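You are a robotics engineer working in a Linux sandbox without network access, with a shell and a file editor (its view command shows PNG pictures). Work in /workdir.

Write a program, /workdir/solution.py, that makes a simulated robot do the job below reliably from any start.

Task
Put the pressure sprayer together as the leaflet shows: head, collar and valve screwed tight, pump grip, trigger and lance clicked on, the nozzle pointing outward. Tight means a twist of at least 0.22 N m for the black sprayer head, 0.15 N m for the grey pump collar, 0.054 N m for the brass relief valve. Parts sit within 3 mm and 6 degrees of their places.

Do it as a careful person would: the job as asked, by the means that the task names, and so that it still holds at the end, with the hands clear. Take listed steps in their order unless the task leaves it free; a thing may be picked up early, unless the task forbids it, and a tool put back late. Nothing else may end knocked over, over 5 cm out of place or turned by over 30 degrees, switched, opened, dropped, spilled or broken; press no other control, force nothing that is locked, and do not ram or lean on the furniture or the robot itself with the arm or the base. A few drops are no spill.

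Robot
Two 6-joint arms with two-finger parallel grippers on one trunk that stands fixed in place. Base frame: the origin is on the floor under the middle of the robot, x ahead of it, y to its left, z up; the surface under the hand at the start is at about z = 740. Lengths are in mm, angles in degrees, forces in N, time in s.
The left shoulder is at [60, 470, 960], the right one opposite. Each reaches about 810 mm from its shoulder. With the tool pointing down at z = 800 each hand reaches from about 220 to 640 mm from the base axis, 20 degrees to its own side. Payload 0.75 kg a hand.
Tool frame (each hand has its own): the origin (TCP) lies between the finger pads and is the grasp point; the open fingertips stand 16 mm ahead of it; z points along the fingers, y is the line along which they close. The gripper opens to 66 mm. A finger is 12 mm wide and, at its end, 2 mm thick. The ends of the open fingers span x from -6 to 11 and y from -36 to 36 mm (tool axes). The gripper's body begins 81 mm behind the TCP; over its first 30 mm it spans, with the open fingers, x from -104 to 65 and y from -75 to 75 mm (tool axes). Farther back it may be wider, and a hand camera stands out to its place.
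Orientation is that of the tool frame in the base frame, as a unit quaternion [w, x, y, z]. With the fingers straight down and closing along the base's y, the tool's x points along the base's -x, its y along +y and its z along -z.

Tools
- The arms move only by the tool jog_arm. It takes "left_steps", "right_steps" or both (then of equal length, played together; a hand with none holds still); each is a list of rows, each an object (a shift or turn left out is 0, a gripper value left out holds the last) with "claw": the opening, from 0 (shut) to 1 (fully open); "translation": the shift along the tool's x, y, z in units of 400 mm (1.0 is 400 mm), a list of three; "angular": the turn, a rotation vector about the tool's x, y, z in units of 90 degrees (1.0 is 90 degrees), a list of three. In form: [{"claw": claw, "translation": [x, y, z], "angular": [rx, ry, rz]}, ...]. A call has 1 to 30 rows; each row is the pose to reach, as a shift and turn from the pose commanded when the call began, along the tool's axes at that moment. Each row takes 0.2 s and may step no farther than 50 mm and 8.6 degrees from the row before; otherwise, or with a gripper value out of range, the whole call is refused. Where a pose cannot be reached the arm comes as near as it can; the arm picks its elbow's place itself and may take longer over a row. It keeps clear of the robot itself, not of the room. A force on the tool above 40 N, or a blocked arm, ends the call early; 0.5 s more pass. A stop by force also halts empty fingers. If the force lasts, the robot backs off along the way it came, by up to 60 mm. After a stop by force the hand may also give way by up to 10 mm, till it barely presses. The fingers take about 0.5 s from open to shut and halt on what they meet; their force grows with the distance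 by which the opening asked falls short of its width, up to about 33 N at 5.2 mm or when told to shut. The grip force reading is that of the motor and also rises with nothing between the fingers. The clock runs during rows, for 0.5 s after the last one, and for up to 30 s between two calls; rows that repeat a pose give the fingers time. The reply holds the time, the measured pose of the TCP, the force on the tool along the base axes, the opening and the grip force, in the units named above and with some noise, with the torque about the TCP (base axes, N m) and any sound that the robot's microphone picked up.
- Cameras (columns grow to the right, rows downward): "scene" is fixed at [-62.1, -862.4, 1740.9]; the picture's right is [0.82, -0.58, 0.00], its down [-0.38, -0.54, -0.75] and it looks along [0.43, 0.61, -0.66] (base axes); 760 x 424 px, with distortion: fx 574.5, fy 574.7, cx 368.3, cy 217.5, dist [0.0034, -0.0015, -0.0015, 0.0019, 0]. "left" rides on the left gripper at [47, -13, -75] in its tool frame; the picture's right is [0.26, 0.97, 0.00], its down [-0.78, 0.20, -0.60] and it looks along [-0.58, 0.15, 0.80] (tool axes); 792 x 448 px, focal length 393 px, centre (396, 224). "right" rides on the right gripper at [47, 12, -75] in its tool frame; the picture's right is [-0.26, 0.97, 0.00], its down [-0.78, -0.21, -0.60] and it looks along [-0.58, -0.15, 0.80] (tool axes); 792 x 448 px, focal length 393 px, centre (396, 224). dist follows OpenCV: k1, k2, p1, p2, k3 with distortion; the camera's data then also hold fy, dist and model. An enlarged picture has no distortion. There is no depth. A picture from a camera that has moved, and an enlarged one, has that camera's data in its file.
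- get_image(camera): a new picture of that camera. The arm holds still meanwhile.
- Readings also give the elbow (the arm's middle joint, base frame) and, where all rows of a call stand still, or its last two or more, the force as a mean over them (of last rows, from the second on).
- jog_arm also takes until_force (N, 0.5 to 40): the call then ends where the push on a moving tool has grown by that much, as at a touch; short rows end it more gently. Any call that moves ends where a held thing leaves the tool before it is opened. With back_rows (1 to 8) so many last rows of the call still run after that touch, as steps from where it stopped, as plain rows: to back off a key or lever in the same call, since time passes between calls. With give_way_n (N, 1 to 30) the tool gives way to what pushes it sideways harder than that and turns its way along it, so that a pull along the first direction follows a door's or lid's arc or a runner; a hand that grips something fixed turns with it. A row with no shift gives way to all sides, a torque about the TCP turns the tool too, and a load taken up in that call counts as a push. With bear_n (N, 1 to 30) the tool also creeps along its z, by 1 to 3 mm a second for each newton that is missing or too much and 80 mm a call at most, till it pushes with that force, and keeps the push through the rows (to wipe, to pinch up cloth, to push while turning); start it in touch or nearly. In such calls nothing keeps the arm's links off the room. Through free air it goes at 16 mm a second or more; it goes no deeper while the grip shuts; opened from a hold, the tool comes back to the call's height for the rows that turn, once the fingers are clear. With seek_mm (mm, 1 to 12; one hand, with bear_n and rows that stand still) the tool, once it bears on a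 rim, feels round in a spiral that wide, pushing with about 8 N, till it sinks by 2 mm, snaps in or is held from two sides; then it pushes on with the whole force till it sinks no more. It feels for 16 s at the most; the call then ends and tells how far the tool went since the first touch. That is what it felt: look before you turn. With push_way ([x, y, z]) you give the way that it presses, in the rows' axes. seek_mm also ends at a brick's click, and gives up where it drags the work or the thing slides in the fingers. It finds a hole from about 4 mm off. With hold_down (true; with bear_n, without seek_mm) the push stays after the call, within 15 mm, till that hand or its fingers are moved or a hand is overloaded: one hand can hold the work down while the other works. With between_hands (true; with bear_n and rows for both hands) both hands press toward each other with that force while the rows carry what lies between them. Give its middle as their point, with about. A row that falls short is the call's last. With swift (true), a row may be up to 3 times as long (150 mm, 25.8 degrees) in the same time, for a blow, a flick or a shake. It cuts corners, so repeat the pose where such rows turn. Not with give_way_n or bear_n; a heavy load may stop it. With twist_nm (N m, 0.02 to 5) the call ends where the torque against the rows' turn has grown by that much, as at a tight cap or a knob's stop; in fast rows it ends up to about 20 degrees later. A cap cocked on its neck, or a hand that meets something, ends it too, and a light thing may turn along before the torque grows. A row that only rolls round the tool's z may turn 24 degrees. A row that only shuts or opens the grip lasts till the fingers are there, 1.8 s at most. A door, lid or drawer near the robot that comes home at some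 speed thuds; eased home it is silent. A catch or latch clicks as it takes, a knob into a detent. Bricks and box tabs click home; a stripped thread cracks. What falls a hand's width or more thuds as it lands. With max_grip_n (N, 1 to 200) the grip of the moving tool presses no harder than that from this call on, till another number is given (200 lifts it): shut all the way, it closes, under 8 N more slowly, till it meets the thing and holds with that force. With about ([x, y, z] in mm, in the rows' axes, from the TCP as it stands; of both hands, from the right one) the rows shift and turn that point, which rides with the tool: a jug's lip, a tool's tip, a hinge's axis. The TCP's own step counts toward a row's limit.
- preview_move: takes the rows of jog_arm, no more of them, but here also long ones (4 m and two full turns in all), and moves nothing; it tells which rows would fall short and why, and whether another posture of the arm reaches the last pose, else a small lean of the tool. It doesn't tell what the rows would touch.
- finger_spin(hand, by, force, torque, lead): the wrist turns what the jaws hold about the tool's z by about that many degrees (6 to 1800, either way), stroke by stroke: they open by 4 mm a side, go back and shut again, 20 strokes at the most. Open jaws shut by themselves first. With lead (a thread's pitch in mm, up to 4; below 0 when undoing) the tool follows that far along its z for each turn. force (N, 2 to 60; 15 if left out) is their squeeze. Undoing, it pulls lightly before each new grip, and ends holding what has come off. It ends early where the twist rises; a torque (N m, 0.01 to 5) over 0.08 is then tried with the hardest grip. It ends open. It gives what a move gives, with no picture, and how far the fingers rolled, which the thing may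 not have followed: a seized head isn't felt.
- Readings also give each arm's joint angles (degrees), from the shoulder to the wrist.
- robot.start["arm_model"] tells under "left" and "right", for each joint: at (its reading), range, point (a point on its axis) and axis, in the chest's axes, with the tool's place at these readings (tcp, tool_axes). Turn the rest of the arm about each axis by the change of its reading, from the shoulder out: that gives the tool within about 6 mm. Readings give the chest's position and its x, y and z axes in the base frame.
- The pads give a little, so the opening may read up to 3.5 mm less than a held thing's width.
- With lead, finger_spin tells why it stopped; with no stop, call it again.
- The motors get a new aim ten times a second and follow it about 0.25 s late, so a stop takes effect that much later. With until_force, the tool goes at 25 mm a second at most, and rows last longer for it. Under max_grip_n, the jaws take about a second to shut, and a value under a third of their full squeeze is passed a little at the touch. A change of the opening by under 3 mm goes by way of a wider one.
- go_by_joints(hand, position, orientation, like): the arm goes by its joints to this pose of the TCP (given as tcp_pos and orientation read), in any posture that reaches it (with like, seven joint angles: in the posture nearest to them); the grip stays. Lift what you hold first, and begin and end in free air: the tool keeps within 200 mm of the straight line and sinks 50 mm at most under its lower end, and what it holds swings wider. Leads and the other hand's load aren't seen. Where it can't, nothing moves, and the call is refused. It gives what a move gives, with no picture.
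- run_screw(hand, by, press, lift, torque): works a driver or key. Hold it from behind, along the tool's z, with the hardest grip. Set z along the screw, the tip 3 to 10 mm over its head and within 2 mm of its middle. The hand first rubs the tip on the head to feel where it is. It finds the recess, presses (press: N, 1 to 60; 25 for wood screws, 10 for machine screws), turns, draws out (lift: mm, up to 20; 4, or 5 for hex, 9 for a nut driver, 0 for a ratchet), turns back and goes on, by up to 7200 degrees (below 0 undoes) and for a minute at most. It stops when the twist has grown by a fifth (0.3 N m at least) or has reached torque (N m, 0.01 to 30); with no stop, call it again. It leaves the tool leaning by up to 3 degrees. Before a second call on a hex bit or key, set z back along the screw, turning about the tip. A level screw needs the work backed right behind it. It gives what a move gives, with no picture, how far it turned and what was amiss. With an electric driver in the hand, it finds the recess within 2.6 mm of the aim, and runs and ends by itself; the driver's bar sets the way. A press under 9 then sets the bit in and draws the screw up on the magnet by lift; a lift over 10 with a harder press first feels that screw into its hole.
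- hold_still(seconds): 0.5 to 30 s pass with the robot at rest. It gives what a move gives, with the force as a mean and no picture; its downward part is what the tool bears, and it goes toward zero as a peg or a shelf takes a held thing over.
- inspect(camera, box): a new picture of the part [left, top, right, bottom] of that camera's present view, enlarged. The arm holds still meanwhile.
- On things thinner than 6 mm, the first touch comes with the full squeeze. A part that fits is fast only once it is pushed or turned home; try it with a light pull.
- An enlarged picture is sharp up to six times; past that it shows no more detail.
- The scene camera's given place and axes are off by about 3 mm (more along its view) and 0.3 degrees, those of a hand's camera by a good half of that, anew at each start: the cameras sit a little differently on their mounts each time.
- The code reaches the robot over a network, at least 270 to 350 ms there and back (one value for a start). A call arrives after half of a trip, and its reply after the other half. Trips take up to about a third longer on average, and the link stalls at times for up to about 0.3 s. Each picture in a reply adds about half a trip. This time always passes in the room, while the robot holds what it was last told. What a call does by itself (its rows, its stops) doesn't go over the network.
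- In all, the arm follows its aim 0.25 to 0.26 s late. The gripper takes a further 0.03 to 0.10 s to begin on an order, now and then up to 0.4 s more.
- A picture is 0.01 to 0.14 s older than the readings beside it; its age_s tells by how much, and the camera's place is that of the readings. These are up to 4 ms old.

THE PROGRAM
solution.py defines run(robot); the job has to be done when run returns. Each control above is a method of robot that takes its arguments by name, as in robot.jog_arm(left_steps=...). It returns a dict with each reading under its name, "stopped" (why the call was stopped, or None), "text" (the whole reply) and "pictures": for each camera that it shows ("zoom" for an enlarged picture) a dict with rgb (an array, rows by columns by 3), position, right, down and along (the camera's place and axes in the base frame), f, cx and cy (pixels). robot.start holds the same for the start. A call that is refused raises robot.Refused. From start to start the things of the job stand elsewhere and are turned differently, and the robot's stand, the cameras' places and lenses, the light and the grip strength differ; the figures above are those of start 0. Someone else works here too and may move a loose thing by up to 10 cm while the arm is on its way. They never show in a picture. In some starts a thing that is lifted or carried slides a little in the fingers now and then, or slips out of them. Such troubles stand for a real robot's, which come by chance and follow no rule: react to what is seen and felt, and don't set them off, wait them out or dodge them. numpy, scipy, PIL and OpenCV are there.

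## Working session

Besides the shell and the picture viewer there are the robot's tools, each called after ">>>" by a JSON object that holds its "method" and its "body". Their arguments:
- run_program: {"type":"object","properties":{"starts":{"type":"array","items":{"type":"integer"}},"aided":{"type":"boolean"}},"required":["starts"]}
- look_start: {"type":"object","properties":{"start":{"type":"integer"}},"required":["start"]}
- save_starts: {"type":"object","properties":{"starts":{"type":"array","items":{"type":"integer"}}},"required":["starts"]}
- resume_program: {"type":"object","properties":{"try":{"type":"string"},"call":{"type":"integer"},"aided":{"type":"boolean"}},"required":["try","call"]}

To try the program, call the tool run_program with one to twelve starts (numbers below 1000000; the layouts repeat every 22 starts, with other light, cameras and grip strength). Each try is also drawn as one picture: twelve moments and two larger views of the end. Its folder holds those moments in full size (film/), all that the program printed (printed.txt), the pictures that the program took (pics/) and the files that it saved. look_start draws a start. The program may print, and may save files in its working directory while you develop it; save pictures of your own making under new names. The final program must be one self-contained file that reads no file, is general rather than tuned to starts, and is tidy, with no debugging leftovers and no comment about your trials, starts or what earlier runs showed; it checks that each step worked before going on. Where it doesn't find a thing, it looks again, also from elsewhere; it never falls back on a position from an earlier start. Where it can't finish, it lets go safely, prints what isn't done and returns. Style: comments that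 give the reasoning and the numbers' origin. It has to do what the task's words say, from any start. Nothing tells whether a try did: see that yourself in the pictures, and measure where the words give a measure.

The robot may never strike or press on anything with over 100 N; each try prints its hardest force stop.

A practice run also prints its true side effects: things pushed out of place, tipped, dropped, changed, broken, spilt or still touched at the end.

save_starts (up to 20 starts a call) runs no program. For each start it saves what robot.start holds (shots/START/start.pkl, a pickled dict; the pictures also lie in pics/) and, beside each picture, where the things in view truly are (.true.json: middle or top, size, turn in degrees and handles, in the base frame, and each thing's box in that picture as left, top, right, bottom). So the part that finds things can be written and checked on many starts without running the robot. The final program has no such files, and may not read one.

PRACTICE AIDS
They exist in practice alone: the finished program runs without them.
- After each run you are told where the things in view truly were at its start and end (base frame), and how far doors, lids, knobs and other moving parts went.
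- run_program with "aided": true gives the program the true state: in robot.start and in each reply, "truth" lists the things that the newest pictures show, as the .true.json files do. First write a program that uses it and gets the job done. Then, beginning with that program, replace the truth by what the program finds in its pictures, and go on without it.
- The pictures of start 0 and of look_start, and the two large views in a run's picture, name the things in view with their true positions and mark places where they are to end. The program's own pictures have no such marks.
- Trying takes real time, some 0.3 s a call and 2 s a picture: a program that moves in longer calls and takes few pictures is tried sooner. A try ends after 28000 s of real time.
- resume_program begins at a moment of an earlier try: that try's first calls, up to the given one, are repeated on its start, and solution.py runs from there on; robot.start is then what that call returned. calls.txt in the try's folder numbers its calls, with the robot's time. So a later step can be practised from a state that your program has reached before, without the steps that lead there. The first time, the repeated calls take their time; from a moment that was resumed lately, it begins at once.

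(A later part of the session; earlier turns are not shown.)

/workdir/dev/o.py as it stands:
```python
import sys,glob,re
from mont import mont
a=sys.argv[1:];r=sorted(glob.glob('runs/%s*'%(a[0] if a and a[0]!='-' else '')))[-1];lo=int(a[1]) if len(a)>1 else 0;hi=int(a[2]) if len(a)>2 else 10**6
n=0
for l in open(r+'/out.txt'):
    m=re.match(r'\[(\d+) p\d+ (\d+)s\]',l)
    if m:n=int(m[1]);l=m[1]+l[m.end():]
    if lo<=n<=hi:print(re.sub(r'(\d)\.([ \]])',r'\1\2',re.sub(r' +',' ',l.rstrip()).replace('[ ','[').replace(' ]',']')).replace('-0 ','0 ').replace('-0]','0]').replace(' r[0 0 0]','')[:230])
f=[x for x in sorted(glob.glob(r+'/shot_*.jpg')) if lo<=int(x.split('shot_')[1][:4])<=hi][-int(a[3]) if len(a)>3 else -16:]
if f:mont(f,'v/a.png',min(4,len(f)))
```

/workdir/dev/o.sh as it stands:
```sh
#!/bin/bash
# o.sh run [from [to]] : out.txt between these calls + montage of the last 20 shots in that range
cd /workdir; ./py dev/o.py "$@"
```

```bash
cd /workdir && cat src/30_arm.py src/75_hands.py
```

```text
# --------------------------------------------------------------------------------------
# The arms
# --------------------------------------------------------------------------------------

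# Link lengths as robot.start["arm_model"] gives them; the upper arm is 300 long with a 60 crank.
UPPER_ARM, CRANK, FOREARM, HAND = np.hypot(300, 60), np.arctan2(60, 300), 300.0, 200.0
FULL_OPENING = 66.0
ROW_MM, ROW_DEGREES, ROWS_PER_CALL = 45.0, 8.0, 30      # a little inside jog_arm's limits
STICTION = np.radians([0.3, 0.6, 0.5, 0.1, 0.1, 0.15])  # how far a joint's aim must lead before it moves
SAG = np.radians([0, 1.0, 0.5, 0, 0, 0])                # how far the joints hang below their aim
STIFFNESS = np.degrees([750, 4600, 4000, 1300, 650, 500])       # N mm a radian, from torque against lead
PADS = (0.0, 0.0, 10.0)                                 # where the fingers hold, in the tool frame

# The hand in the tool frame, measured in pictures taken by the other hand. A finger's y counts
# from its tip's inner face.
FINGER = [[(16, 0, 10.5, 0, 2), (0, -7, 13, 1, 9), (-33, -21, 19, 3.4, 22), (-50, -29, 20, 4.6, 28), (-73, -21, 21, 6, 28)],
          [(-36, 0, 21, 3.6, 23), (-44, 0, 27, 4.2, 26), (-54, 0, 28, 5, 28), (-66, 0, 21, 6, 28)]]
PALM = Union(block((-40, 30), (-77, 77), (-100, -73)), block((-40, 30), (-40, 40), (-230, -100)),
             block((-115, -40), (-30, 30), (-138, -90)), block((30, 65), (-28, 28), (-100, -68)))
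LIMB = block((-30, 30), (-35, 35), (-20, 320))
ANY_OPENING = (0.0, FULL_OPENING)


@functools.cache
def swept_fingers(narrow, wide):
    """Both fingers with all that they sweep between two openings, and points on the whole hand."""
    fingers = Union(*[loft(*[(z, x0, x1, side * (y0 + narrow / 2), side * (y1 + wide / 2)) for z, x0, x1, y0, y1 in piece])
                      for piece in FINGER for side in (1, -1)])
    return fingers, np.vstack([PALM.surface(40), fingers.surface(20)])


def hand_shape(*widths):
    return swept_fingers(round(min(widths)), round(max(widths)))


class Link:
    """Passes calls to the robot, keeps the newest readings and listens for the catches."""

    def __init__(self, robot):
        self.robot = robot
        self.readings = robot.start
        self.latched = False        # a catch snaps as it takes, and pops as it lets go
        self.pops = 0

    def call(self, name, **arguments):
        try:
            reply = getattr(self.robot, name)(**arguments)
        except self.robot.Refused as refusal:
            raise NoWay(f"{name} was refused: {refusal}") from refusal
        if "left_tcp_pos" in reply:
            self.readings = reply
        for sound in re.findall(r"\b(snap|click|pop)", reply["text"].partition("heard:")[2].partition("\n")[0]):
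            self.latched = sound != "pop"
            self.pops += sound == "pop"
        return reply


class Arm:
    """One arm. `joints` are always the motors' angles; poses are true ones unless named read.

    What is read differs from the truth by `errors`: an offset in each joint, a twist of the
    camera on its mount and a twist of the arm's foot. They are measured at every start.
    """

    def __init__(self, link, side):
        self.link, self.side = link, side
        start = link.readings
        model = start["arm_model"][side]
        self.shoulder = np.add(model["point"][1], start["chest position"])
        self.limits = np.radians(np.delete(model["range"], 2, axis=0))
        self.errors = np.zeros(18)
        self.opening = FULL_OPENING
        self.slack = np.zeros(6)                # where each joint's aim lies in its friction band
        self.load = None                        # the part held
        axes = Rotation.from_matrix(np.transpose(model["tool_axes"])).as_matrix()
        self.aim = pose(axes, start[side + "_tcp_pos"])     # rows count from this commanded pose
        # The camera's mount as the task gives it; the two hands mirror each other.
        mirror = 1 if side == "left" else -1
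        right, along = unit(np.array([[0.255 * mirror, 0.967, 0], [-0.576, 0.152 * mirror, 0.803]]))
        axes = Rotation.from_matrix(np.c_[right, np.cross(along, right), along]).as_matrix()
        self.mount = pose(axes, [47.07, -12.42 * mirror, -75.44])
        # A picture's camera data differ from the tool's reading by a steady bias.
        given, read = camera_frame(start["pictures"][side]), self.aim @ self.mount
        self.picture_bias = (read[:3, :3] @ given[:3, :3].T, read[:3, 3] - given[:3, 3])

    def chain(self, joints):
        """Elbow, wrist and tool pose of the ideal arm."""
        waist = turn_z(joints[0])
        elbow = self.shoulder + waist @ turn_y(joints[1] + CRANK)[:, 2] * UPPER_ARM
        forearm = waist @ turn_y(joints[1] + joints[2] - np.pi / 2)
        wrist = elbow + forearm[:, 0] * FOREARM
        axes = forearm @ turn_x(joints[3]) @ turn_y(joints[4] + np.pi / 2) @ turn_z(joints[5])
        return elbow, wrist, pose(axes, wrist + axes[:, 2] * HAND)

    def solve(self, tool):
        """The ideal arm's joints for a tool pose (elbow up), or None beyond its reach."""
        wrist = tool[:3, 3] - tool[:3, 2] * HAND - self.shoulder
        span = norm(wrist)
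        if not 100 < span < UPPER_ARM + FOREARM:
            return None
        rise = np.arcsin(wrist[2] / span)
        upper = np.arccos((UPPER_ARM ** 2 + span ** 2 - FOREARM ** 2) / (2 * UPPER_ARM * span))
        lower = np.arccos((FOREARM ** 2 + span ** 2 - UPPER_ARM ** 2) / (2 * FOREARM * span))
        waist, shoulder = np.arctan2(wrist[1], wrist[0]), np.pi / 2 - rise - upper - CRANK
        m = (turn_z(waist) @ turn_y(lower - rise)).T @ tool[:3, :3]
        return np.array([waist, shoulder, upper + lower + CRANK, np.arctan2(m[1, 2], -m[2, 2]),
                         np.arccos(np.clip(m[0, 2], -1, 1)), np.arctan2(m[0, 1], -m[0, 0])])

    def foot(self, errors):
        return shift(*self.shoulder) @ twist_pose(errors[12:]) @ shift(*-self.shoulder)

    def tool_at(self, joints, errors=None):
        errors = self.errors if errors is None else errors
        return self.foot(errors) @ self.chain(joints + errors[:6])[2]

    def camera_at(self, joints, errors=None):
        errors = self.errors if errors is None else errors
        return self.tool_at(joints, errors) @ self.mount @ twist_pose(errors[6:12])

    def fingers(self, joints, *widths):
        """The fingers as a solid in the base frame."""
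        return Placed(hand_shape(*widths)[0], self.tool_at(joints))

    def bulk(self, joints):
        """The rest of the arm."""
        elbow, wrist, _ = self.chain(joints + self.errors[:6])
        return Union(Placed(PALM, self.tool_at(joints)), *[Placed(LIMB, pose(swing(UP, unit(end - start)), start))
                                                           for start, end in ((self.shoulder, elbow), (elbow, wrist))])

    def body(self, joints, width):
        return Union(self.fingers(joints, width), self.bulk(joints))

    def joints_for(self, tool, spare=0.0):
        """Joints for a true tool pose, or None if it is out of reach.

        `spare` (degrees) is kept from the limits, the stretched elbow and the straight wrist.
        """
        joints = self.solve(inverse(self.foot(self.errors)) @ tool)
        if joints is None:
            return None
        joints = joints - self.errors[:6]
        low, high = self.limits.T + np.radians(2 + spare) * np.array([[1], [-1]])
        low[2], low[4] = CRANK + np.radians(8 + 2.5 * spare), np.radians(9 + 2 * spare)
        high[1] = self.limits[1, 1] - np.radians(0.7 + 0.3 * spare)      # the farthest parts need all of the shoulder
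        return joints if np.all((low < joints) & (joints < high)) else None

    def reading(self, name):
        return self.link.readings[f"{self.side}_{name}"]

    def read_pose(self):
        """The quaternion is rounded to a tenth of a degree, so the joint angles refine it."""
        signs = [-1, 1, 1, -1, 1, -1] if self.side == "left" else 1
        by_joints = self.chain(np.radians(np.delete(self.reading("joint angles"), 2)) * signs)[2]
        by_quaternion = pose(Rotation.from_quat(np.roll(self.reading("orientation"), -1)).as_matrix())
        return pose(blend(by_joints, by_quaternion, 0.5)[:3, :3], self.reading("tcp_pos"))

    @property
    def joints(self):
        return self.solve(self.read_pose())

    @property
    def tool(self):
        return self.tool_at(self.joints)

    @property
    def width(self):
        return self.reading("grip_width")

    @property
    def touching(self):
        """In free air the joints' friction reads as up to 5 N upwards, and as up to 19 N in all."""
        return self.reading("force")[2] > 7.5 or norm(self.reading("force")) > 23

    def picture_joints(self, picture):
        given = camera_frame(picture)
        read = pose(self.picture_bias[0] @ given[:3, :3], given[:3, 3] + self.picture_bias[1])
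        return self.solve(read @ inverse(self.mount))

    def go(self, joints):
        """One move by the robot's own planner. It leaves the commanded pose exactly known."""
        aim = self.chain(joints)[2]
        self.link.call("go_by_joints", hand=self.side, position=aim[:3, 3].tolist(), like=self.reading("joint angles"),
                       orientation=np.roll(Rotation.from_matrix(aim[:3, :3]).as_quat(), 1).tolist())
        self.aim, self.slack = aim, np.zeros(6)

    def send(self, aims, openings=None, **options):
        """Commands these read poses, one row each."""
        rows = list(zip(aims, openings or itertools.repeat(self.opening)))
        for first in range(0, len(rows), ROWS_PER_CALL):
            batch, steps = rows[first:first + ROWS_PER_CALL], []
            for aim, opening in batch:
                twist = pose_twist(inverse(self.aim) @ aim)
                steps.append({"angular": (twist[:3] / (np.pi / 2)).tolist(), "translation": (twist[3:] / 400).tolist(),
                              "claw": float(opening / FULL_OPENING)})
            reply = self.link.call("jog_arm", **{self.side + "_steps": steps}, **options)
            self.aim, self.opening = batch[-1]
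            if reply["stopped"]:
                self.aim, self.slack = self.read_pose(), np.zeros(6)
                raise Trouble(f"the {self.side} arm was {reply['stopped']}")
            if "out of reach" in reply["text"]:     # the call ended at some row, so the aim is unknown
                self.aim = self.read_pose()
                self.go(self.joints - SAG)
                raise Trouble(f"the {self.side} arm fell short of a pose")

    def follow(self, waypoints, pace=1.0, rest=0):
        """Leads the aim through joint waypoints at `pace` times the top speed, then rests some rows."""
        aims, previous = [self.aim], self.solve(self.aim)
        for joints in waypoints:
            count = 1
            while True:
                steps = [aims[-1]] + [self.chain(previous + (joints - previous) * (i + 1) / count)[2]
                                      for i in range(count)]
                twists = np.array([pose_twist(inverse(a) @ b) for a, b in zip(steps, steps[1:])])
                excess = max(norm(twists[:, 3:]).max() / ROW_MM,
                             np.degrees(norm(twists[:, :3]).max()) / ROW_DEGREES) / pace
                if excess <= 1:
                    break
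                count = int(np.ceil(count * excess))
            aims += steps[1:]
            self.slack, previous = np.clip(self.slack + joints - previous, -STICTION, STICTION), joints
        self.send(aims[1:] + aims[-1:] * rest)

    def nudge(self, change):
        """Turns the joints by `change`; the aim of one that reverses first crosses its friction band."""
        take_up = np.where(change == 0, 0, np.sign(change) * STICTION - self.slack)
        begun = self.solve(self.aim) + take_up
        small = abs(change).max() < np.radians(1)
        self.follow([begun + change] if small else [begun, begun + change], 0.3, rest=1)

    def miss(self, target, point, joints):
        """The twist (base axes) that would bring this point of the tool to where `target` has it."""
        tool = self.tool_at(joints)
        return np.r_[turn_vector(target[:3, :3] @ tool[:3, :3].T), carry(target, point) - carry(tool, point)]

    def step_towards(self, target, point, tolerance):
        """Each joint that moves adds scatter, so this takes as few as will do, the wrist's first."""
        joints = self.joints
        miss = self.miss(target, point, joints) / tolerance
        slopes = np.transpose([miss - self.miss(target, point, joints + step) / tolerance for step in 1e-4 * np.eye(6)]) / 1e-4
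        for used in ([3], [4], [1], [3, 4], [1, 4], [3, 4, 5], [1, 3, 4, 5], [0, 1, 3, 4, 5], [1, 2, 3, 4, 5], [0, 1, 2, 3, 4, 5]):
            change = np.zeros(6)
            change[used] = np.linalg.lstsq(slopes[:, used], miss, rcond=None)[0]
            if norm(miss - slopes @ change) < 0.6:
                break
        return change

    def settle(self, target, tolerance, point=PADS, tries=8):
        """Tries to bring a point of the tool within `tolerance` (a spread) of the target.

        The joints stick and slip, so each try lands some 0.9 mm off at random. It doesn't
        push on against what it touches. Returns how many mm are left.
        """
        touches = 0
        for tried in itertools.count():
            if self.touching:
                touches += 1
                self.relax()
            miss = self.miss(target, point, self.joints)
            left = norm(miss / tolerance)
            if left < 1 or tried == tries or touches * norm(miss[3:]) > 4:
                return norm(miss[3:])
            self.nudge(self.step_towards(target, point, tolerance) * (1.0 if left > 8 else 0.7))

    def sink(self, depth):
        """Lowers the tool by the shoulder alone, which shakes the other joints least."""
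        self.nudge(np.eye(6)[1] * depth / norm((self.tool[:3, 3] - self.shoulder)[:2]))

    def set_fingers(self, opening, rows=2, **options):
        self.opening = float(np.clip(opening, 0, FULL_OPENING))
        self.send([self.aim] * rows, **options)

    def pressing(self, joints, force):
        """The aim at which the arm, held up at these joints, pushes with this force at its pads.

        The force readings are lost in the joints' friction, but the joints are good springs.
        """
        pads = np.array([carry(self.tool_at(joints + step), PADS) for step in 1e-4 * np.eye(7, 6)])
        lead = (pads[:6] - pads[6]) / 1e-4 @ force / STIFFNESS
        return joints - SAG + lead + np.clip(lead, -STICTION, STICTION)

    def relax(self):
        """Takes the aim to where the arm stands, so that it pushes on nothing."""
        self.follow([self.joints - SAG], 0.3)
        self.slack = np.zeros(6)


# --------------------------------------------------------------------------------------
# Taking parts and putting them down
# --------------------------------------------------------------------------------------

STEADY = 24.0       # degrees: a part is put down only in a way that it doesn't easily fall from


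class Hands:
    """Takes loose parts, however they lie, and lets go of them again."""

    def __init__(self, rig, world, pilot, eyes):
        self.rig, self.world, self.pilot, self.eyes = rig, world, pilot, eyes

    def take(self, part, goals, any_yaw=True):
        """Grasps the part so that it can be brought to the goals, and returns the plan."""
        for _ in range(5):
            plans = plan_grasps(self.pilot, part, goals, any_yaw)
            if not plans:
                self.turn_over(part, goals, any_yaw)
            elif plan := self.grasp(part, plans):
                return plan
        raise Trouble(f"the {part.name} could not be taken")

    def grasp(self, part, plans):
        """Follows the first plan that has a free way. If the part has moved, finds it and returns None."""
        for plan in plans:
            with contextlib.suppress(NoWay):
                plan.arm.opening = plan.hold.opening
                self.pilot.approach(plan.arm, part.pose @ plan.grasp, 45)
                break
        else:
            raise Trouble(f"there is no free way to the {part.name}")
        arm, hold, expected = plan.arm, plan.hold, part.centre
        # Someone may move the part while the hand is on its way, so it is looked at twice more.
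        for back, tolerance in ((20, spread(2, 2.5)), (0, spread(1.5, 1.3))):
            views = self.eyes.views([arm], carry(part.pose, part.skin))
            if not self.eyes.fit(views, {part: doubt(part, 1, 1.6, 2)}) or norm(part.centre - expected) > 8:
                self.pilot.back_off(arm)
                self.eyes.seek(part, expected)
                return None
            target = part.pose @ plan.grasp @ shift(z=-back)
            self.pilot.glide(arm, target)
            if arm.settle(target, tolerance) > 5:
                raise Trouble(f"the fingers are held up on their way to the {part.name}")
        arm.set_fingers(hold.width + 5)
        arm.set_fingers(0, rows=3, max_grip_n=hold.squeeze)
        # The pads give, so the opening reads up to 3.5 mm less than the width.
        if not max(1.0, hold.width - 4.5) < arm.width < hold.width + 2.5:
            raise Trouble(f"the fingers shut to {arm.width:.0f} mm on the {part.name}, not to {hold.width:.0f}")
        part.local, part.arm, arm.load = inverse(arm.tool) @ part.pose, arm, part
        return plan

    def lift(self, arm):
        """High enough to clear the board's cups."""
        rises = [rise for rise in (45, 35, 25) if arm.joints_for(shift(z=rise) @ arm.tool, -1) is not None]
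        before = arm.tool[2, 3]
        self.pilot.glide(arm, shift(z=rises[0]) @ arm.tool if rises else arm.tool @ shift(z=-40))
        if arm.tool[2, 3] < before + 10 and arm.reading("force")[2] < -10:
            name = arm.load.name
            self.release(arm)
            raise Trouble(f"the {name} is caught and can't be lifted")

    def release(self, arm, relax=True):
        part = arm.load
        if relax:
            arm.relax()
        part.local, part.arm, arm.load = part.pose, None, None
        self.open(arm, arm.width + 9)
        self.pilot.back_off(arm)

    @staticmethod
    def open(arm, opening):
        arm.set_fingers(opening, rows=3, max_grip_n=200)

    def free_spots(self, part, wish):
        """Level places with room for the part and a hand, the nearest to `wish` first."""
        spots = carry(self.world.board.local, list(itertools.product(range(-250, 61, 30), range(-360, 361, 30), [0])))
        spots[:, 2] = self.world.ground(spots)
        clear = self.world.clearance(spots, [part]) - part.radius
        usable = (abs(self.world.off_board(spots)) > 0.7 * part.radius + 10) & (clear > 10)
        cost = norm(spots - wish) + 8 * np.maximum(0, 60 - clear)
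        return spots[usable][np.argsort(cost[usable])]

    def put(self, arm, place):
        """Sets the held part down in this pose."""
        part = arm.load
        self.pilot.travel(arm, shift(z=30) @ place @ inverse(part.local))
        self.eyes.look_in_hand(arm)
        for rise in (8, -1):
            self.pilot.glide(arm, shift(z=rise) @ place @ inverse(part.local))
            arm.settle(shift(z=rise) @ place @ inverse(part.local), spread(2, np.array([4, 4, 2])), tries=3)
        self.release(arm)
        part.local = place

    def put_aside(self, arm):
        """Sets the held part down as this grasp allows: steadily if it can be, else on its foot, else as it hangs."""
        part, grasp = arm.load, inverse(arm.load.local)
        widths = arm.width, arm.width + 9
        room, hand = self.pilot.gauge(arm, widths, [part], alone=True), carry(grasp, hand_shape(*widths)[1])
        turns = [spin(yaw) for yaw in range(0, 360, 15)]
        steady = [rest @ each for rest in part.rests(STEADY) for each in (turns if part.turned else turns[:1])]
        hanging = [each @ pose(part.pose[:3, :3]) @ shift(*-part.middle) for each in turns]
        for (rests, drop), spot in itertools.product(((steady, 4), (turns, 1), (hanging, 50)), self.free_spots(part, part.centre)[:120:4]):
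            ways = []
            for rest in rests:
                lowest = carry(rest, part.skin)[:, 2].min(), carry(rest, hand)[:, 2].min() - 1
                place = shift(*spot) @ shift(z=-min(lowest)) @ rest
                if lowest[0] - lowest[1] < drop:
                    ways.append((strain(arm, place @ grasp) + strain(arm, shift(z=30) @ place @ grasp) - 3 * place[2, 2], place))
            for cost, place in sorted(ways, key=lambda way: way[0]):
                if cost < np.inf and room(arm.joints_for(place @ grasp)) > 0:
                    return self.put(arm, place)
        raise Trouble(f"there is no place to put the {part.name} down")

    def turn_over(self, part, goals, any_yaw):
        """No single grasp will do, so the part is first laid down where and how the next one will."""
        now, middle = part.local, carry(self.world.board.local, (-110, 0, 0))
        for wish in ((part.centre + middle) / 2, middle):
            spot, found = self.free_spots(part, wish)[0], []
            for rest in [rest for rest in part.rests(STEADY) if rest[2, 2] > -0.5]:
                place = shift(*spot) @ rest
                if round(heading(rest[:3, 0])) % 45 == 0:
                    first = search_grasps(self.pilot, part, [shift(z=30) @ place, place], part.turned, range(80, -61, -20), 15)
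                    part.local = place
                    second = first and plan_grasps(self.pilot, part, goals, any_yaw)
                    part.local = now
                    if second:
                        found.append((first[0].cost + second[0].cost, first, place))
            if found:
                _, plans, place = min(found, key=lambda way: way[0])
                if plan := self.grasp(part, plans):
                    self.lift(plan.arm)
                    self.put(plan.arm, place @ spin(plan.yaw))
                return
        raise Trouble(f"no grasp reaches the {part.name} where it lies")
```

```bash
cd /workdir && cat src/80_sprayer.py src/85_screwing.py
```

```text
# --------------------------------------------------------------------------------------
# The sprayer as it grows
# --------------------------------------------------------------------------------------

class Step:
    """How a part goes on. Heights are those of the part's foot above the flask's, read from pictures.

    seat: its height when home; `aside` of the flask's axis, along the head's x.
    mouths: the heights at which it has to find its way into or over another part, and that part.
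    rest: how far above its seat it is let go. There a screw rests on its thread, and a tube slides home.
    play: how closely it is centred over a mouth.
    depth: how far it has to sink there before it can't be sitting on a chamfer.
    """

    def __init__(self, seat, mouths, rest=0.0, aside=0.0, play=0.6, depth=3.0, clicks=False):
        self.seat, self.mouths, self.rest, self.aside = seat, mouths, rest, aside
        self.play, self.depth, self.clicks = play, depth, clicks


STEPS = {
    "strainer": Step(65, [(150, "flask")], rest=13, play=0.9, depth=8),
    "seal": Step(153, [(161, "strainer")], rest=7, depth=0),
    "head": Step(136, [(157.2, "seal"), (150, "flask")], rest=10, play=0.7),
    "barrel": Step(83, [(198, "head")], rest=13, play=1.0, depth=8),
    "rod": Step(87, [(201, "barrel")], rest=4, play=0.7, depth=8),
    "collar": Step(188.9, [(215, "rod"), (201, "barrel")], rest=7.7, play=0.7),
    "grip": Step(214.3, [(229, "rod")], clicks=True),
    "valve": Step(173.15, [(182, "head")], rest=4, aside=VALVE_HOLE),
    "trigger": Step(173, [(182, "head")], aside=TRIGGER_HOLE, clicks=True),
    "lance": Step(167.8, [(182, "head")], aside=LANCE_HOLE, clicks=True),
}


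class Sprayer:
    """The flask and the parts that are home on it. It stands free, so it is measured again and again."""

    def __init__(self, world, eyes):
        self.eyes, self.parts = eyes, world.parts
        self.flask, self.head = world.parts["flask"], world.parts["head"]
        self.fitted = []

    @property
    def anchor(self):
        """The part by which the whole is located."""
        return self.head if self.head in self.fitted else self.flask

    def frame(self, part=None):
        """The upright frame at the flask's foot, as this part shows it; x points to the lance."""
        part = part or self.anchor
        top = carry(part.pose, UP * part.skin[:, 2].max())
        foot = part.pose[2, 3] - (STEPS[part.name].seat if part.name in STEPS else 0)
        return shift(*top[:2], foot) @ spin(heading(self.head.pose[:3, 0]) if self.head in self.fitted else 0)

    def place(self, part, height, by=None):
        """The pose of the part at this height over its seat's axis."""
        return self.frame(by) @ shift(STEPS[part.name].aside, 0, height)

    def offset(self, part):
        """The part's pose in the frame of its seat."""
        return inverse(self.place(part, STEPS[part.name].seat)) @ part.pose

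    def align(self):
        """Takes all fitted parts along to where the anchor was seen."""
        frame = self.frame()
        self.flask.local = frame
        for part in self.fitted:
            part.local = frame @ shift(STEPS[part.name].aside, 0, STEPS[part.name].seat)

    def add(self, part):
        self.fitted.append(part)
        self.align()

    def outline(self):
        """Points round the sprayer's upper half, whichever way its handle points."""
        return ring(self.frame(), 88 if self.head.arm is None and self.holds(self.head) else 45, [90, 215])

    def holds(self, part):
        """Whether the part has found its way in. The seal may yet hang askew."""
        step, offset = STEPS[part.name], self.offset(part)
        return (norm(offset[:2, 3]) < 5 and -3 < offset[2, 3] < step.mouths[-1][0] - step.seat - step.depth + 1.8
                and angle_between(offset[:3, 2], UP) < (25 if part.name == "seal" else 11))

    @contextlib.contextmanager
    def as_one(self):
        """While the flask is carried, it stands for the round parts in it too."""
        flask, bare, fitted = self.flask, self.flask.shape, self.fitted
        flask.shape, self.fitted = Union(bare, *[Placed(part.shape, shift(z=STEPS[part.name].seat)) for part in fitted]), []
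        for part in fitted:
            part.local = None
        yield
        flask.shape, self.fitted = bare, fitted
        self.align()

    def locate(self, arms):
        """Measures the sprayer from these hands. It may have been turned on the table, or moved."""
        views, flask = self.eyes.views(arms, self.outline()), self.flask
        self.stand(self.frame()[:3, 3])
        if self.anchor is flask:
            seen = any(self.eyes.fit(views, {flask: doubt(flask, 0, [mm, mm, 0.7])}) for mm in (3, 12))
        elif not (seen := self.find_head(views, 0.7)) and self.eyes.fit(views, {flask: doubt(flask, 0, [12, 12, 0.7])}):
            self.stand(flask.pose[:3, 3])
            seen = self.find_head(views, 0.7)
        if not seen:
            self.seek()
            raise Trouble("the sprayer is not where it stood")
        self.align()
        return views

    def stand(self, spot):
        """Notes that the sprayer stands on the table here. Its cone alone would let the height drift."""
        foot = shift(*spot[:2], self.eyes.world.ground(spot))
        self.anchor.local = foot @ spin(self.heading) @ shift(z=STEPS["head"].seat * (self.anchor is self.head))
        self.align()

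    def find_head(self, views, height_doubt):
        """Most of the head looks the same all round, so its handle alone has to match too."""
        head = self.head
        doubts = doubt(head, 0, [3, 3, height_doubt], 3)
        if self.eyes.fit(views, {head: doubts}):
            sightings = [Sighting(view, head, self.eyes.world.things, 1.2) for view in views]
            matches = np.concatenate([s.matches()[norm((s.points - head.pose[:3, 3])[:, :2]) > 30] for s in sightings])
            if matches.sum() / (len(matches) + 5) > SEEN:
                return True
        # A tight valve takes the sprayer round its own axis.
        turns = [spin(yaw) for yaw in range(0, 360, 6)] + [shift(VALVE_HOLE) @ spin(-yaw) @ shift(-VALVE_HOLE) for yaw in range(6, 100, 6)]
        return self.eyes.search(views, head, [head.local @ each for each in turns], doubts)

    @property
    def heading(self):
        return heading(self.frame()[:3, 0])

    def turn(self, angle):
        """Notes a turn of the whole sprayer."""
        self.head.local = self.head.local @ spin(angle)
        self.align()

    def seek(self):
        """Looks round the sprayer's last place for the flask's body; its neck may be covered."""
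        body = Thing("flask", Lathe(*FLASK_BODY, (0, 133)), self.flask.colour)
        poses = {part: part.local for part in [self.flask, *self.fitted]}
        tints = self.eyes.scan(ring(self.frame(), 100, [20, 150]), 380, 35, poses)
        for part in poses:
            part.local = None
        self.eyes.world.find(body, tints)
        for part, local in poses.items():
            part.local = local
        if body.local is not None and body.local[2, 2] > 0.95:
            self.stand(body.local[:3, 3])
        elif body.local is not None and self.fitted:
            raise Lost("the sprayer lies on its side")

    def look_at(self, part, arms):
        """Measures a part that was let go on the sprayer. True if it is seen to have found its way in."""
        step, yaw = STEPS[part.name], spin(heading(self.offset(part)[:3, 0]))
        low, high = (self.place(part, height) @ yaw for height in (step.seat, step.seat + step.rest))
        points = np.vstack([carry(frame, part.skin) for frame in (low, high)])
        views = self.eyes.views(arms, points[points[:, 2] > self.frame()[2, 3] + step.mouths[-1][0] - 15], 22)
        guesses = [self.place(part, height) @ yaw for height in np.arange(step.seat, min(step.mouths[0][0], step.seat + 30) + 1, 1.5)]
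        if part.name == "seal":     # one side down on the flange, the other caught on the collar
            guesses += [low @ spin(side) @ shift(aside, 0, rise) @ pose(turn_y(np.radians(tilt)))
                        for side in range(0, 360, 20) for aside, rise, tilt in ((1, 4.2, 12), (3, 6, 17))]
        seen = self.eyes.search(views, part, guesses + [part.local], doubt(part, 2, 1.5))
        if not part.turned and not seen:
            guesses = [blend(low, high, share) @ spin(angle) for share in spaced(step.rest, 4) for angle in range(0, 360, 6)]
            seen = self.eyes.search(views, part, guesses, doubt(part, 1, 2, 3))
        if not seen or part is self.head and not self.find_head(views, 1.0):
            return False
        anchor = self.anchor
        self.eyes.fit(views, {part: doubt(part, 1, 0.7), anchor: doubt(anchor, 0, [1.5, 1.5, 1], 1.5)})
        self.align()
        return self.holds(part)


# --------------------------------------------------------------------------------------
# Screwing
# --------------------------------------------------------------------------------------

class Thread:
    """A screwed part's lead (mm a turn) and the twist that the task asks for (N m), and how it is turned.

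    The hand comes from above, presses with `press` N and rolls by `span` degrees. The pressed
    flask holds about 0.03 N m for each newton and then turns on the table; that makes a clutch,
    set to some twice the twist asked, which keeps the thread from stripping.
    """

    def __init__(self, lead, twist, hold, press, span, lean=0.0):
        self.lead, self.twist, self.hold, self.press, self.span, self.lean = lead, twist, hold, press, span, lean


# The valve stands 21 mm from the pump grip: there the hand leans away, and its strokes are short.
THREADS = {
    "head": Thread(4.0, 0.22, Hold(37, 52, 8), press=14, span=330),
    "collar": Thread(3.0, 0.15, Hold(11, 42.4, 9), press=11, span=330),
    "valve": Thread(1.25, 0.054, Hold(19.5, 15.8, 10), press=8, span=40, lean=11),
}
ROLL_LIMIT = 168.0      # the wrist rolls 175 degrees each way
SEATED = 2.5            # a gap is measured to about 1 mm


def push(sprayer, part, force):
    """A downward force on the part that points into the flask's foot, and so doesn't tip it."""
    step = STEPS[part.name]
    return force * (sprayer.frame()[:3, :3] @ [-0.6 * step.aside / step.seat, 0, -1])


def screwing_pose(sprayer, part, frame, roll, back):
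    """The tool round the part, with the wrist's axis through it. At roll 0 the fingers shut across the handle."""
    thread, towards = THREADS[part.name], heading(sprayer.head.pose[:3, 0])
    return (shift(*carry(frame, UP * thread.hold.height)) @ pose(tool_axes(towards, 90 - thread.lean, roll))
            @ shift(z=-thread.hold.depth - back))


def best_screwing(sprayer, part, arms):
    """The least strain with which the part can be screwed as the sprayer stands, and the arm and roll for it."""
    seat = sprayer.place(part, STEPS[part.name].seat)
    ways = [(sum(min(9, strain(arm, screwing_pose(sprayer, part, seat, roll + by, back))) for by, back in ((-20, 40), (20, 0))), arm, roll)
            for arm in arms for roll in (0, 180)]
    return min(ways, key=lambda way: way[0])


class Screwer:
    """Screws one part down from where it rests on its thread; the other hand watches."""

    def __init__(self, job, part):
        self.pilot, self.eyes, self.sprayer = job.pilot, job.eyes, job.sprayer
        self.part, self.thread = part, THREADS[part.name]
        self.opening = min(FULL_OPENING, self.thread.hold.width * 1.2 + 4.5)
        _, self.arm, self.side = best_screwing(self.sprayer, part, job.rig.arms.values())
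        self.watcher = job.rig.other(self.arm)
        # Where the handle or the valve is in the fingers' circle, they rise to wind back.
        self.hemmed = part is self.sprayer.head or job.world.parts["valve"] in self.sprayer.fitted

    def grip_pose(self, roll, back=0.0):
        return screwing_pose(self.sprayer, self.part, self.part.pose, roll, back)

    def first_roll(self):
        """The roll at which a stroke begins, and how far the wrist can turn from there."""
        if self.thread.lean:
            return self.side - self.thread.span / 2, self.thread.span
        wrist = np.degrees(self.arm.solve(self.grip_pose(0))[5] - self.arm.errors[5])
        roll = -ROLL_LIMIT - wrist
        if self.hemmed:
            roll += max(0, (-roll + 15) % 180 - 30)     # within 15 degrees of square to the handle
        return roll, min(self.thread.span, ROLL_LIMIT - wrist - roll)

    @staticmethod
    def rolling(aim, angle):
        """Rows that roll the hand. It winds back (below 0) faster than it screws."""
        count = int(abs(angle) / (10 if angle > 0 else 22)) + 1
        return [aim @ spin(angle * (i + 1) / count) for i in range(count)]

    def take_place(self):
        """Brings the open fingers round the part, wound back. Returns how far they can turn."""
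        arm, (roll, span) = self.arm, self.first_roll()
        target = self.grip_pose(roll)
        joints = arm.joints_for(target, -1)
        if joints is None:
            raise NoWay(f"the {self.part.name} is out of the reach of an upright hand")
        now = inverse(target) @ arm.tool
        if norm(now[:2, 3]) > 8 or abs(now[2, 3]) > 40 or angle_between(now[:3, 2], UP) > 7:
            if not self.pilot.is_clear(arm):
                self.pilot.back_off(arm)
            arm.opening = self.opening
            self.pilot.approach(arm, target, 25)
        elif abs(joints[5] - arm.joints[5]) > 0.1:
            arm.send(self.rolling(arm.aim, np.degrees(joints[5] - arm.joints[5])))
        if norm((arm.tool - target)[:3, 3]) > 12:
            arm.settle(self.grip_pose(roll, 22), spread(3, np.array([2, 2, 6])))
            self.pilot.glide(arm, target)
        if arm.settle(target, spread(np.array([1.5, 1.5, 4]), np.array([1.2, 1.2, 1.6]))) > 5:
            raise Trouble(f"the fingers are held up on their way round the {self.part.name}")
        return span

    def strokes(self, angle, count=1):
        """Shuts, presses, turns, eases and opens; between strokes the hand winds back."""
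        arm, rows = self.arm, []
        arm.relax()
        eased = arm.aim
        pressed = arm.chain(arm.pressing(arm.joints, push(self.sprayer, self.part, self.thread.press)))[2]
        between = [blend(eased, pressed, share) for share in np.linspace(0, 1, int(self.thread.press / 4) + 2)[1:]]
        for stroke in range(count):
            rows += [(aim, self.opening) for aim in self.rolling(eased @ spin(angle), -angle) + [eased] if stroke]
            rows += [(aim, 0) for aim in [eased, *between, *self.rolling(pressed, angle)]]
            rows += [(aim @ spin(angle), 0) for aim in [*between[::-1], eased, eased]]
            rows.append((eased @ spin(angle), self.opening))
        arm.send(*zip(*rows), max_grip_n=200)
        self.turned(angle * count)

    def turned(self, angle):
        descent = np.clip(self.gap, 0, self.thread.lead * angle / 360)
        self.part.local = self.part.local @ spin(-angle) @ shift(z=-descent)
        if self.hemmed:
            self.pilot.glide(self.arm, self.arm.tool @ shift(z=-25))

    def mean_twist(self, count, angle):
        """Turns on in small steps, and averages the readings, which scatter by 0.04 N m."""
        twists = []
        for _ in range(count):
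            self.arm.send(self.rolling(self.arm.aim, angle / count))
            twists.append(self.arm.reading("moment")[2])
        return np.mean(twists)

    def tighten(self):
        """One slow stroke. Returns the twist that the part bore, beyond the wrist's own friction."""
        arm, count = self.arm, 4 if self.thread.twist > 0.1 else 10
        friction = self.mean_twist(count // 2, 12)
        arm.send(self.rolling(arm.aim, -12))
        arm.relax()
        arm.set_fingers(0, max_grip_n=200)
        arm.follow([arm.pressing(arm.joints, push(self.sprayer, self.part, self.thread.press))], 0.15, rest=1)
        arm.send(self.rolling(arm.aim, 10))
        twist = self.mean_twist(count, 25) - friction
        arm.relax()
        Hands.open(arm, self.opening)
        self.turned(35)
        return twist

    def look(self):
        """Follows the sprayer, which walks a little with each stroke. Returns the part's height over its seat."""
        sprayer, part, arms = self.sprayer, self.part, [self.arm, self.watcher]
        if part is sprayer.head:
            if not sprayer.find_head(self.eyes.views(arms, sprayer.outline()), 2.0):
                raise Trouble("the head is no longer seen on its thread")
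            sprayer.stand(part.pose[:3, 3])
            return self.gap
        gap, views = self.gap, sprayer.locate(arms)
        part.local = sprayer.place(part, STEPS[part.name].seat + gap)
        if self.thread.lean:
            views = self.eyes.views(arms, carry(part.pose, part.skin), 20)
        doubts = {part: doubt(part, 0.5, [1, 1, 2]), sprayer.head: doubt(sprayer.head, 0, 0.7, 1)}
        if part not in self.eyes.fit(views, doubts) or not sprayer.holds(part):
            raise Trouble(f"the {part.name} is no longer seen on its thread")
        sprayer.align()
        if self.thread.lean:        # the fingers hide the valve's foot, so its height is left to the count of turns
            part.local = shift(z=gap - self.gap) @ part.local
        return self.gap

    @property
    def gap(self):
        return self.sprayer.offset(self.part)[2, 3]

    def begin(self):
        """Takes both hands to their places, and returns the gap."""
        sprayer = self.sprayer
        self.take_place()
        points = carry(sprayer.head.pose, sprayer.head.skin[::len(sprayer.head.skin) // 40])
        self.pilot.watch(self.watcher, points, 300, 20, ignore=[self.part, sprayer.flask, *sprayer.fitted])
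        return self.look()

    def run_down(self, angle):
        """Quick strokes; short ones go four at a time."""
        while angle > 20:
            span = self.take_place()
            count = min(round(angle / span), 4) if self.thread.lean else 1
            self.strokes(min(span, angle + 20), count)
            angle -= span * count
            self.look()

    def run(self):
        """Runs the part down by what its gap calls for and then feels the twist, until that is high enough."""
        thread, name = self.thread, self.part.name
        gap = self.begin()
        angle, twists = 360 * gap / thread.lead, [0.0]
        for _ in range(11):
            self.run_down(angle)
            if self.gap > max(SEATED, gap - 0.5 * thread.lead * angle / 360):
                raise Trouble(f"the {name} doesn't go down its thread")
            self.take_place()
            twists.append(self.tighten())
            gap = self.look()
            # A mean twist errs by 0.03 N m, so one just over the mark has to come three times.
            if twists[-1] > thread.twist + 0.15 or min(twists[-3:]) > thread.twist < 0.7 * np.mean(twists[-3:]):
                break
            angle = 40 if twists[-1] > thread.twist else max(100, 360 * gap / thread.lead)
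        else:
            raise Trouble(f"the {name} doesn't get tight")
        self.pilot.back_off(self.arm)
        if thread.lean and not self.sprayer.look_at(self.part, [self.watcher, self.arm]):
            raise Trouble(f"the {name} is no longer seen on its thread")

    def turn_sprayer(self, angle):
        """Turns the whole sprayer by this tight part, in the direction that tightens it."""
        wanted = self.sprayer.heading - angle
        self.begin()
        for _ in range(4):
            angle = (self.sprayer.heading - wanted + 20) % 360 - 20
            if angle < 8:
                break
            angle = min(angle + 3, self.take_place())
            self.strokes(angle)
            self.sprayer.turn(-angle)
            self.look()
        self.pilot.back_off(self.arm)
```

```bash
cd /workdir && dev/o.sh 040_start114 955 1135 12 | cut -c1-190; ./py dev/forces.py 040_start114 970 982; ./py dev/forces.py 040_start114 1005 1022
```

```text
955 ..fit() -> [trigger,head] trigger q0.79 d[-0.2 0 0.2] r[-0.4 0.1 0] head q0.76 d[0.6 -0.9 -0.5] r[0 0 -0.4] rl
955 .measure(R 182 head sides=2) -> rel[2.3 -2.9 3.3] tilt0.6
967 .settle(R tries=25) -> 0.54 miss[0.1 0.1 -0.5] 0.8deg
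973 ..fit() -> [trigger,head] trigger q0.69 d[0.4 0 -0.5] r[0.6 -0.4 0] head q0.76 d[-0.5 0.1 1.2] rl
973 .measure(R 182 head) -> rel[-0.4 -0.1 -3.5] tilt0.6
973 click(R)
974 .lower(R 2) -> off[0 -0.4 -0.6] tilt0.1 yaw180
976 < jog_arm heard: snap
978 < jog_arm heard: pop
978 .release(R relax=False)
983 .search(trigger) -> True trigger q0.80 d[0.5 1.9 -2.1] r[-0.3 0.1 0] lr
983 .fit() -> [trigger,head] trigger q0.80 d[0 0 0] head q0.76 d[-0.9 -0.4 -0.5] r[0 0 1.7] lr
983 look_at(trigger [L,R]) -> True off[0.5 0.1 -0.1] tilt0.3 yaw178 true [345.0, -7.0, 924.0] y173 t0
983 PRINT trigger: the trigger is not home
983 recover(trigger regrasp=False)
990 .is_on_sprayer(trigger)
991 ..watch(L 260 ignore=[trigger]) -> az-68 el23 d261
992 ..watch(R 260 ignore=[trigger]) -> az37 el33 d257
994 ...fit() -> [head] head q0.71 d[-0.4 0.8 0] r[0 0 0.2] lr
994 ..locate([L,R]) -> [280.6 -17.7 740] y-173 true [275.0, -16.0, 815.0] y-58 t0 true [293.0, -13.0, 907.0] y-173 t0
996 ...search(trigger) -> True trigger q0.79 d[-0.4 0.2 -2.9] r[-0.5 -0.3 0] lr
996 ...fit() -> [trigger,head] trigger q0.79 d[0 -0.1 -0.1] r[-0.1 -0.1 0] head q0.82 d[-0.2 -0.1 0] r[0 0 -0.1] lr
996 ..look_at(trigger [L,R]) -> True off[0.5 0 0.1] tilt0.7 yaw178 true [345.0, -7.0, 924.0] y173 t0
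996 .is_on_sprayer -> True
996 plans plan(r c1.6 h16 pitch80 roll0 yaw0) plan(l c1.8 h16 pitch80 roll0 yaw0) cpu7
996 grasp(trigger)
998 .fit() -> [trigger] trigger q0.82 d[-0.7 0.3 -0.1] r[0.1 -0.1 0] r
1001 .settle(R) -> 0.90
1002 .fit() -> [trigger] trigger q0.82 d[-0.1 0 -0.5] r[0.1 0 0] r
1009 .settle(R) -> 1.00
1011 < jog_arm heard: snap
1011 grasp -> plan(r c1.6 h16 pitch80 roll0 yaw0) w19.6 q[60 35 61 -5 79 47]
1011 click(R)
1011 .lower(R 2) -> off[1.2 -0.4 -0.5] tilt0.6 yaw178
1018 < jog_arm heard: pop
1018 .release(R relax=False)
1023 .search(trigger) -> True trigger q0.81 d[-2.4 0.8 -4.5] r[-0.5 -0.3 0] lr
1023 .fit() -> [trigger,head] trigger q0.80 d[0.1 -0.2 -0.1] head q0.78 d[1.8 -0.3 0.1] r[0 0 1.2] lr
1023 look_at(trigger [L,R]) -> True off[0.5 0.8 -0.2] tilt0.6 yaw177 true [343.0, -7.0, 924.0] y176 t0
1023 PRINT trigger: the trigger is not home
1023 recover(trigger regrasp=True)
1030 .is_on_sprayer(trigger)
1031 ..watch(L 260 ignore=[trigger]) -> az-68 el23 d263
1032 ..watch(R 260 ignore=[trigger]) -> az37 el32 d257
1034 ...fit() -> [head] head q0.71 d[0 0.9 -0.2] r[0 0 0.4] lr
1034 ..locate([L,R]) -> [279.1 -18.9 739.8] y-171 true [274.0, -17.0, 815.0] y-56 t0 true [292.0, -14.0, 907.0] y-171 t0
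1036 ...search(trigger) -> True trigger q0.79 d[0 0 -0.1] r[-0.1 -0.1 0] lr
1036 ...fit() -> [trigger,head] trigger q0.79 d[0 0 0] head q0.81 d[-0.2 -0.2 -0.1] r[0 0 -0.2] lr
1036 ..look_at(trigger [L,R]) -> True off[0.7 0.3 0.1] tilt0.8 yaw177 true [343.0, -7.0, 924.0] y176 t0
1036 .is_on_sprayer -> True
1036 plans plan(l c1.7 h16 pitch80 roll0 yaw0) plan(r c1.7 h16 pitch80 roll0 yaw0) cpu8
1036 grasp(trigger)
1039 .fit() -> [trigger] trigger q0.83 d[-0.5 -0.5 0.4] r[0.1 0 0] l
1043 .settle(L) -> 0.54
1044 .fit() -> [trigger] trigger q0.83 d[0 -0.2 0] r[0.1 0 0] l
1048 .settle(L) -> 1.06
1050 < jog_arm heard: snap
1050 grasp -> plan(l c1.7 h16 pitch80 roll0 yaw0) w19.6 q[-63 41 52 11 83 -61]
1050 click(L)
1050 .lower(L 2) -> off[1.2 0.9 0.4] tilt0.6 yaw177
1057 .release(L relax=False)
1060 .search(trigger) -> True trigger q0.80 d[0 -3.4 -2.2] r[0.3 0.2 0] l
1060 .fit() -> [trigger,head] trigger q0.80 d[0.1 0 -0.2] head q0.46 d[0 1.7 -0.1] r[0 0 -1.3] l
1060 look_at(trigger [R,L]) -> True off[0.1 0.4 0.7] tilt0.4 yaw178 true [345.0, -9.0, 924.0] y171 t0
1060 PRINT trigger: the trigger is not home
1060 recover(trigger regrasp=False)
1067 .is_on_sprayer(trigger)
1068 ..watch(L 260 ignore=[trigger]) -> az-67 el24 d265
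1069 ..watch(R 260 ignore=[trigger]) -> az52 el24 d260
1071 ...fit() -> [head] head q0.73 d[-1.2 0.5 0] r[0 0 0.1] lr
1071 ..locate([L,R]) -> [280.7 -20.3 740] y-173 true [275.0, -18.0, 815.0] y-58 t0 true [293.0, -16.0, 907.0] y-173 t0
1073 ...search(trigger) -> True trigger q0.79 d[-0.4 0 -2.7] r[-0.4 -0.4 0] lr
1073 ...fit() -> [trigger,head] trigger q0.79 d[0 -0.1 -0.1] r[0 -0.1 0] head q0.84 d[-0.1 -0.2 0] r[0 0 -0.2] lr
1073 ..look_at(trigger [L,R]) -> True off[0.4 0.1 0.2] tilt0.6 yaw178 true [345.0, -9.0, 924.0] y171 t0
1073 .is_on_sprayer -> True cpu2
1073 plans plan(l c1.7 h16 pitch80 roll0 yaw0) plan(r c1.7 h16 pitch80 roll0 yaw0) cpu7
1073 grasp(trigger)
1075 .fit() -> [trigger] trigger q0.84 d[-0.5 0.1 0.3] r[0.1 0 0] l
1076 .settle(L) -> 1.89
1077 .fit() -> [trigger] trigger q0.84 d[0.3 0 0] l
1084 .settle(L) -> 0.72
1086 grasp -> plan(l c1.7 h16 pitch80 roll0 yaw0) w19.6 q[-63 41 50 11 84 -61]
1086 click(L)
1086 .lower(L 2) -> off[0.6 0 0.4] tilt0.6 yaw178
1093 .release(L relax=False)
1097 .search(trigger) -> True trigger q0.83 d[0.6 -0.6 -1.7] r[0.2 -0.2 0] rl
1097 .fit() -> [trigger,head] trigger q0.82 d[0 0 0] head q0.74 d[-1.6 0.3 -0.6] r[0 0 0.2] rl
1097 look_at(trigger [R,L]) -> True off[1 0.4 0.4] tilt0.4 yaw178 true [346.0, -10.0, 924.0] y170 t0
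1097 PRINT trigger: the trigger is not home
1097 recover(trigger regrasp=True)
1104 .is_on_sprayer(trigger)
1105 ..watch(L 260 ignore=[trigger]) -> az-68 el24 d264
1106 ..watch(R 260 ignore=[trigger]) -> az52 el23 d261
1108 ...fit() -> [head] head q0.73 d[0.3 0.4 0] r[0 0 0.3] lr
1108 ..locate([L,R]) -> [282.2 -20.7 740] y-173 true [277.0, -18.0, 815.0] y-59 t0 true [295.0, -16.0, 907.0] y-173 t0
1110 ...search(trigger) -> True trigger q0.79 d[-0.2 -0.3 -1.4] r[-0.4 -0.4 0] lr
1110 ...fit() -> [trigger,head] trigger q0.79 d[0 0 0] r[-0.1 -0.1 0] head q0.85 d[-0.3 0 -0.1] r[0 0 -0.3] lr
1110 ..look_at(trigger [L,R]) -> True off[0.4 0.1 0.2] tilt0.7 yaw178 true [346.0, -10.0, 924.0] y170 t0
1110 .is_on_sprayer -> True
1110 plans plan(l c1.7 h16 pitch80 roll0 yaw0) plan(r c1.7 h16 pitch80 roll0 yaw0) cpu6
1110 grasp(trigger)
1112 .fit() -> [trigger] trigger q0.84 d[-0.6 0.4 0.5] r[0.1 0 0] l
1116 .settle(L) -> 1.71
1117 .fit() -> [trigger] trigger q0.83 d[0 -0.3 -0.3] r[0.1 0 0] l
1120 .settle(L) -> 0.82
1122 < jog_arm heard: pop
1122 grasp -> plan(l c1.7 h16 pitch80 roll0 yaw0) w19.6 q[-63 42 49 11 85 -61]
1122 click(L)
1122 .lower(L 2) -> off[1 0 0.4] tilt0.7 yaw178
1127 < jog_arm heard: snap
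1129 .release(L relax=False)
1133 .search(trigger) -> True trigger q0.82 d[1 1.6 0.3] r[-0.2 -0.1 0] rl
1133 .fit() -> [trigger,head] trigger q0.82 d[0.2 0.2 -0.1] r[0 -0.1 0] head q0.73 d[0.8 -1.4 0.2] r[0 0 1.9] rl
1133 look_at(trigger [R,L]) -> True off[-0.1 -0.4 -0.1] tilt1.1 yaw176 true [346.0, -6.0, 924.0] y171 t0
1133 DONE trigger 333s 199 calls cpu49
1133 CHECKPOINT lance call 1133
1133 face(lance) -> y-171 cpu12
1133 plans plan(r c1.5 h27 pitch80 roll0 yaw0) plan(r c1.5 h27 pitch80 roll0 yaw0) cpu4
1133 grasp(lance)
1135 .fit() -> [lance] lance q0.70 d[0.4 0.6 0] r[0.2 0.2 -0.4] r
970 r n2 lead -0.0 0.4 0.6 0.0 -0.3 -0.0 F -4 -8 3 p 349.2 -16.0 948.1 w19.6 
971 r n2 lead 0.0 0.6 0.5 -0.2 -0.0 0.1 F -1 -2 2 p 348.9 -15.3 946.4 w19.6 
974 r n3 lead 0.0 0.5 0.2 -0.3 0.2 0.3 F 1 2 4 p 349.1 -14.8 940.3 w19.6 
975 r n5 lead 0.9 0.9 1.2 0.4 -0.0 -0.0 F -0 -6 8 p 348.5 -14.7 939.6 w19.6 
976 r n4 lead 1.5 1.4 1.7 0.6 0.2 -0.0 F 7 4 17 p 348.4 -14.7 939.5 w19.6 snap
977 r n4 lead 2.0 1.8 2.0 1.0 0.4 -0.1 F 3 -5 15 p 348.2 -14.8 939.5 w19.8 
978 r n6 lead 0.5 0.1 0.8 0.1 -0.4 0.1 F -2 -6 2 p 348.1 -14.9 939.8 w19.6 pop
979 r n3 lead 0.2 0.1 0.8 -0.1 -0.2 0.1 F -1 0 2 p 345.9 -12.8 939.7 w28.6 
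980 r n6 lead 0.3 -0.6 -0.7 -0.2 0.5 -0.3 F -2 -4 -3 p 334.1 -12.4 962.3 w28.6 
981 r n4 lead 0.2 -2.0 1.1 -0.1 -0.9 -0.2 F 0 1 -4 p 334.4 -11.8 974.8 w28.6 
1005 r n2 lead -0.2 -0.7 -0.3 -0.0 0.2 -0.2 F 5 9 -0 p 347.7 -14.0 938.7 w38.5 
1006 r n2 lead -0.2 -0.8 -0.3 -0.0 0.1 -0.2 F 0 1 -2 p 347.6 -14.3 938.9 w38.5 
1007 r n2 lead -0.1 -0.9 -0.2 -0.0 0.0 -0.2 F 3 5 -1 p 347.7 -14.3 939.2 w38.5 
1008 r n2 lead -0.1 -1.0 -0.2 -0.0 -0.2 -0.2 F 1 2 -3 p 347.6 -14.7 939.5 w38.5 
1009 r n2 lead -0.1 -0.9 -0.2 -0.0 0.0 -0.2 F 5 9 -0 p 348.1 -13.7 941.1 w38.5 
1010 r n2 lead -0.1 -0.9 -0.1 -0.0 -0.0 -0.1 F 3 5 -2 p 348.2 -13.7 941.4 w25.5 
1011 r n3 lead -0.1 -0.9 -0.1 -0.1 -0.1 -0.2 F 3 4 0 p 348.1 -13.7 941.6 w19.6 snap
1012 r n7 lead 1.0 1.3 0.6 0.5 0.6 -0.0 F 1 -4 7 p 348.1 -14.5 941.6 w19.6 
1013 r n4 lead 1.5 1.8 1.0 0.8 1.0 -0.0 F 4 -2 12 p 348.1 -14.6 941.6 w19.6 
1014 r n4 lead 2.1 2.3 1.3 1.0 1.2 0.0 F 9 7 18 p 347.9 -14.7 941.6 w19.6 
1015 r n4 lead 2.5 2.6 1.7 1.4 1.0 0.1 F 5 -1 16 p 346.1 -15.9 939.8 w19.8 
1016 r n4 lead 3.0 3.1 2.0 1.6 1.4 0.0 F 14 8 25 p 345.8 -16.1 939.6 w19.8 
1017 r n4 lead 3.3 3.6 2.3 1.8 1.2 -0.2 F 9 -3 25 p 343.3 -16.8 939.5 w19.8 
1018 r n10 lead 0.4 0.2 0.6 0.1 -0.1 0.0 F 1 -1 4 p 343.3 -16.4 939.5 w19.8 pop
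1019 r n3 lead 0.3 0.2 0.1 -0.1 0.1 0.1 F 2 4 2 p 341.3 -16.9 937.2 w28.6 
1020 r n6 lead 0.3 -0.7 -1.2 -0.0 0.6 -0.4 F 1 1 -5 p 328.9 -17.6 961.3 w28.6 
1021 r n4 lead 0.3 -0.8 -0.2 -0.1 0.3 0.1 F 6 11 2 p 329.5 -15.9 980.2 w28.6 
```

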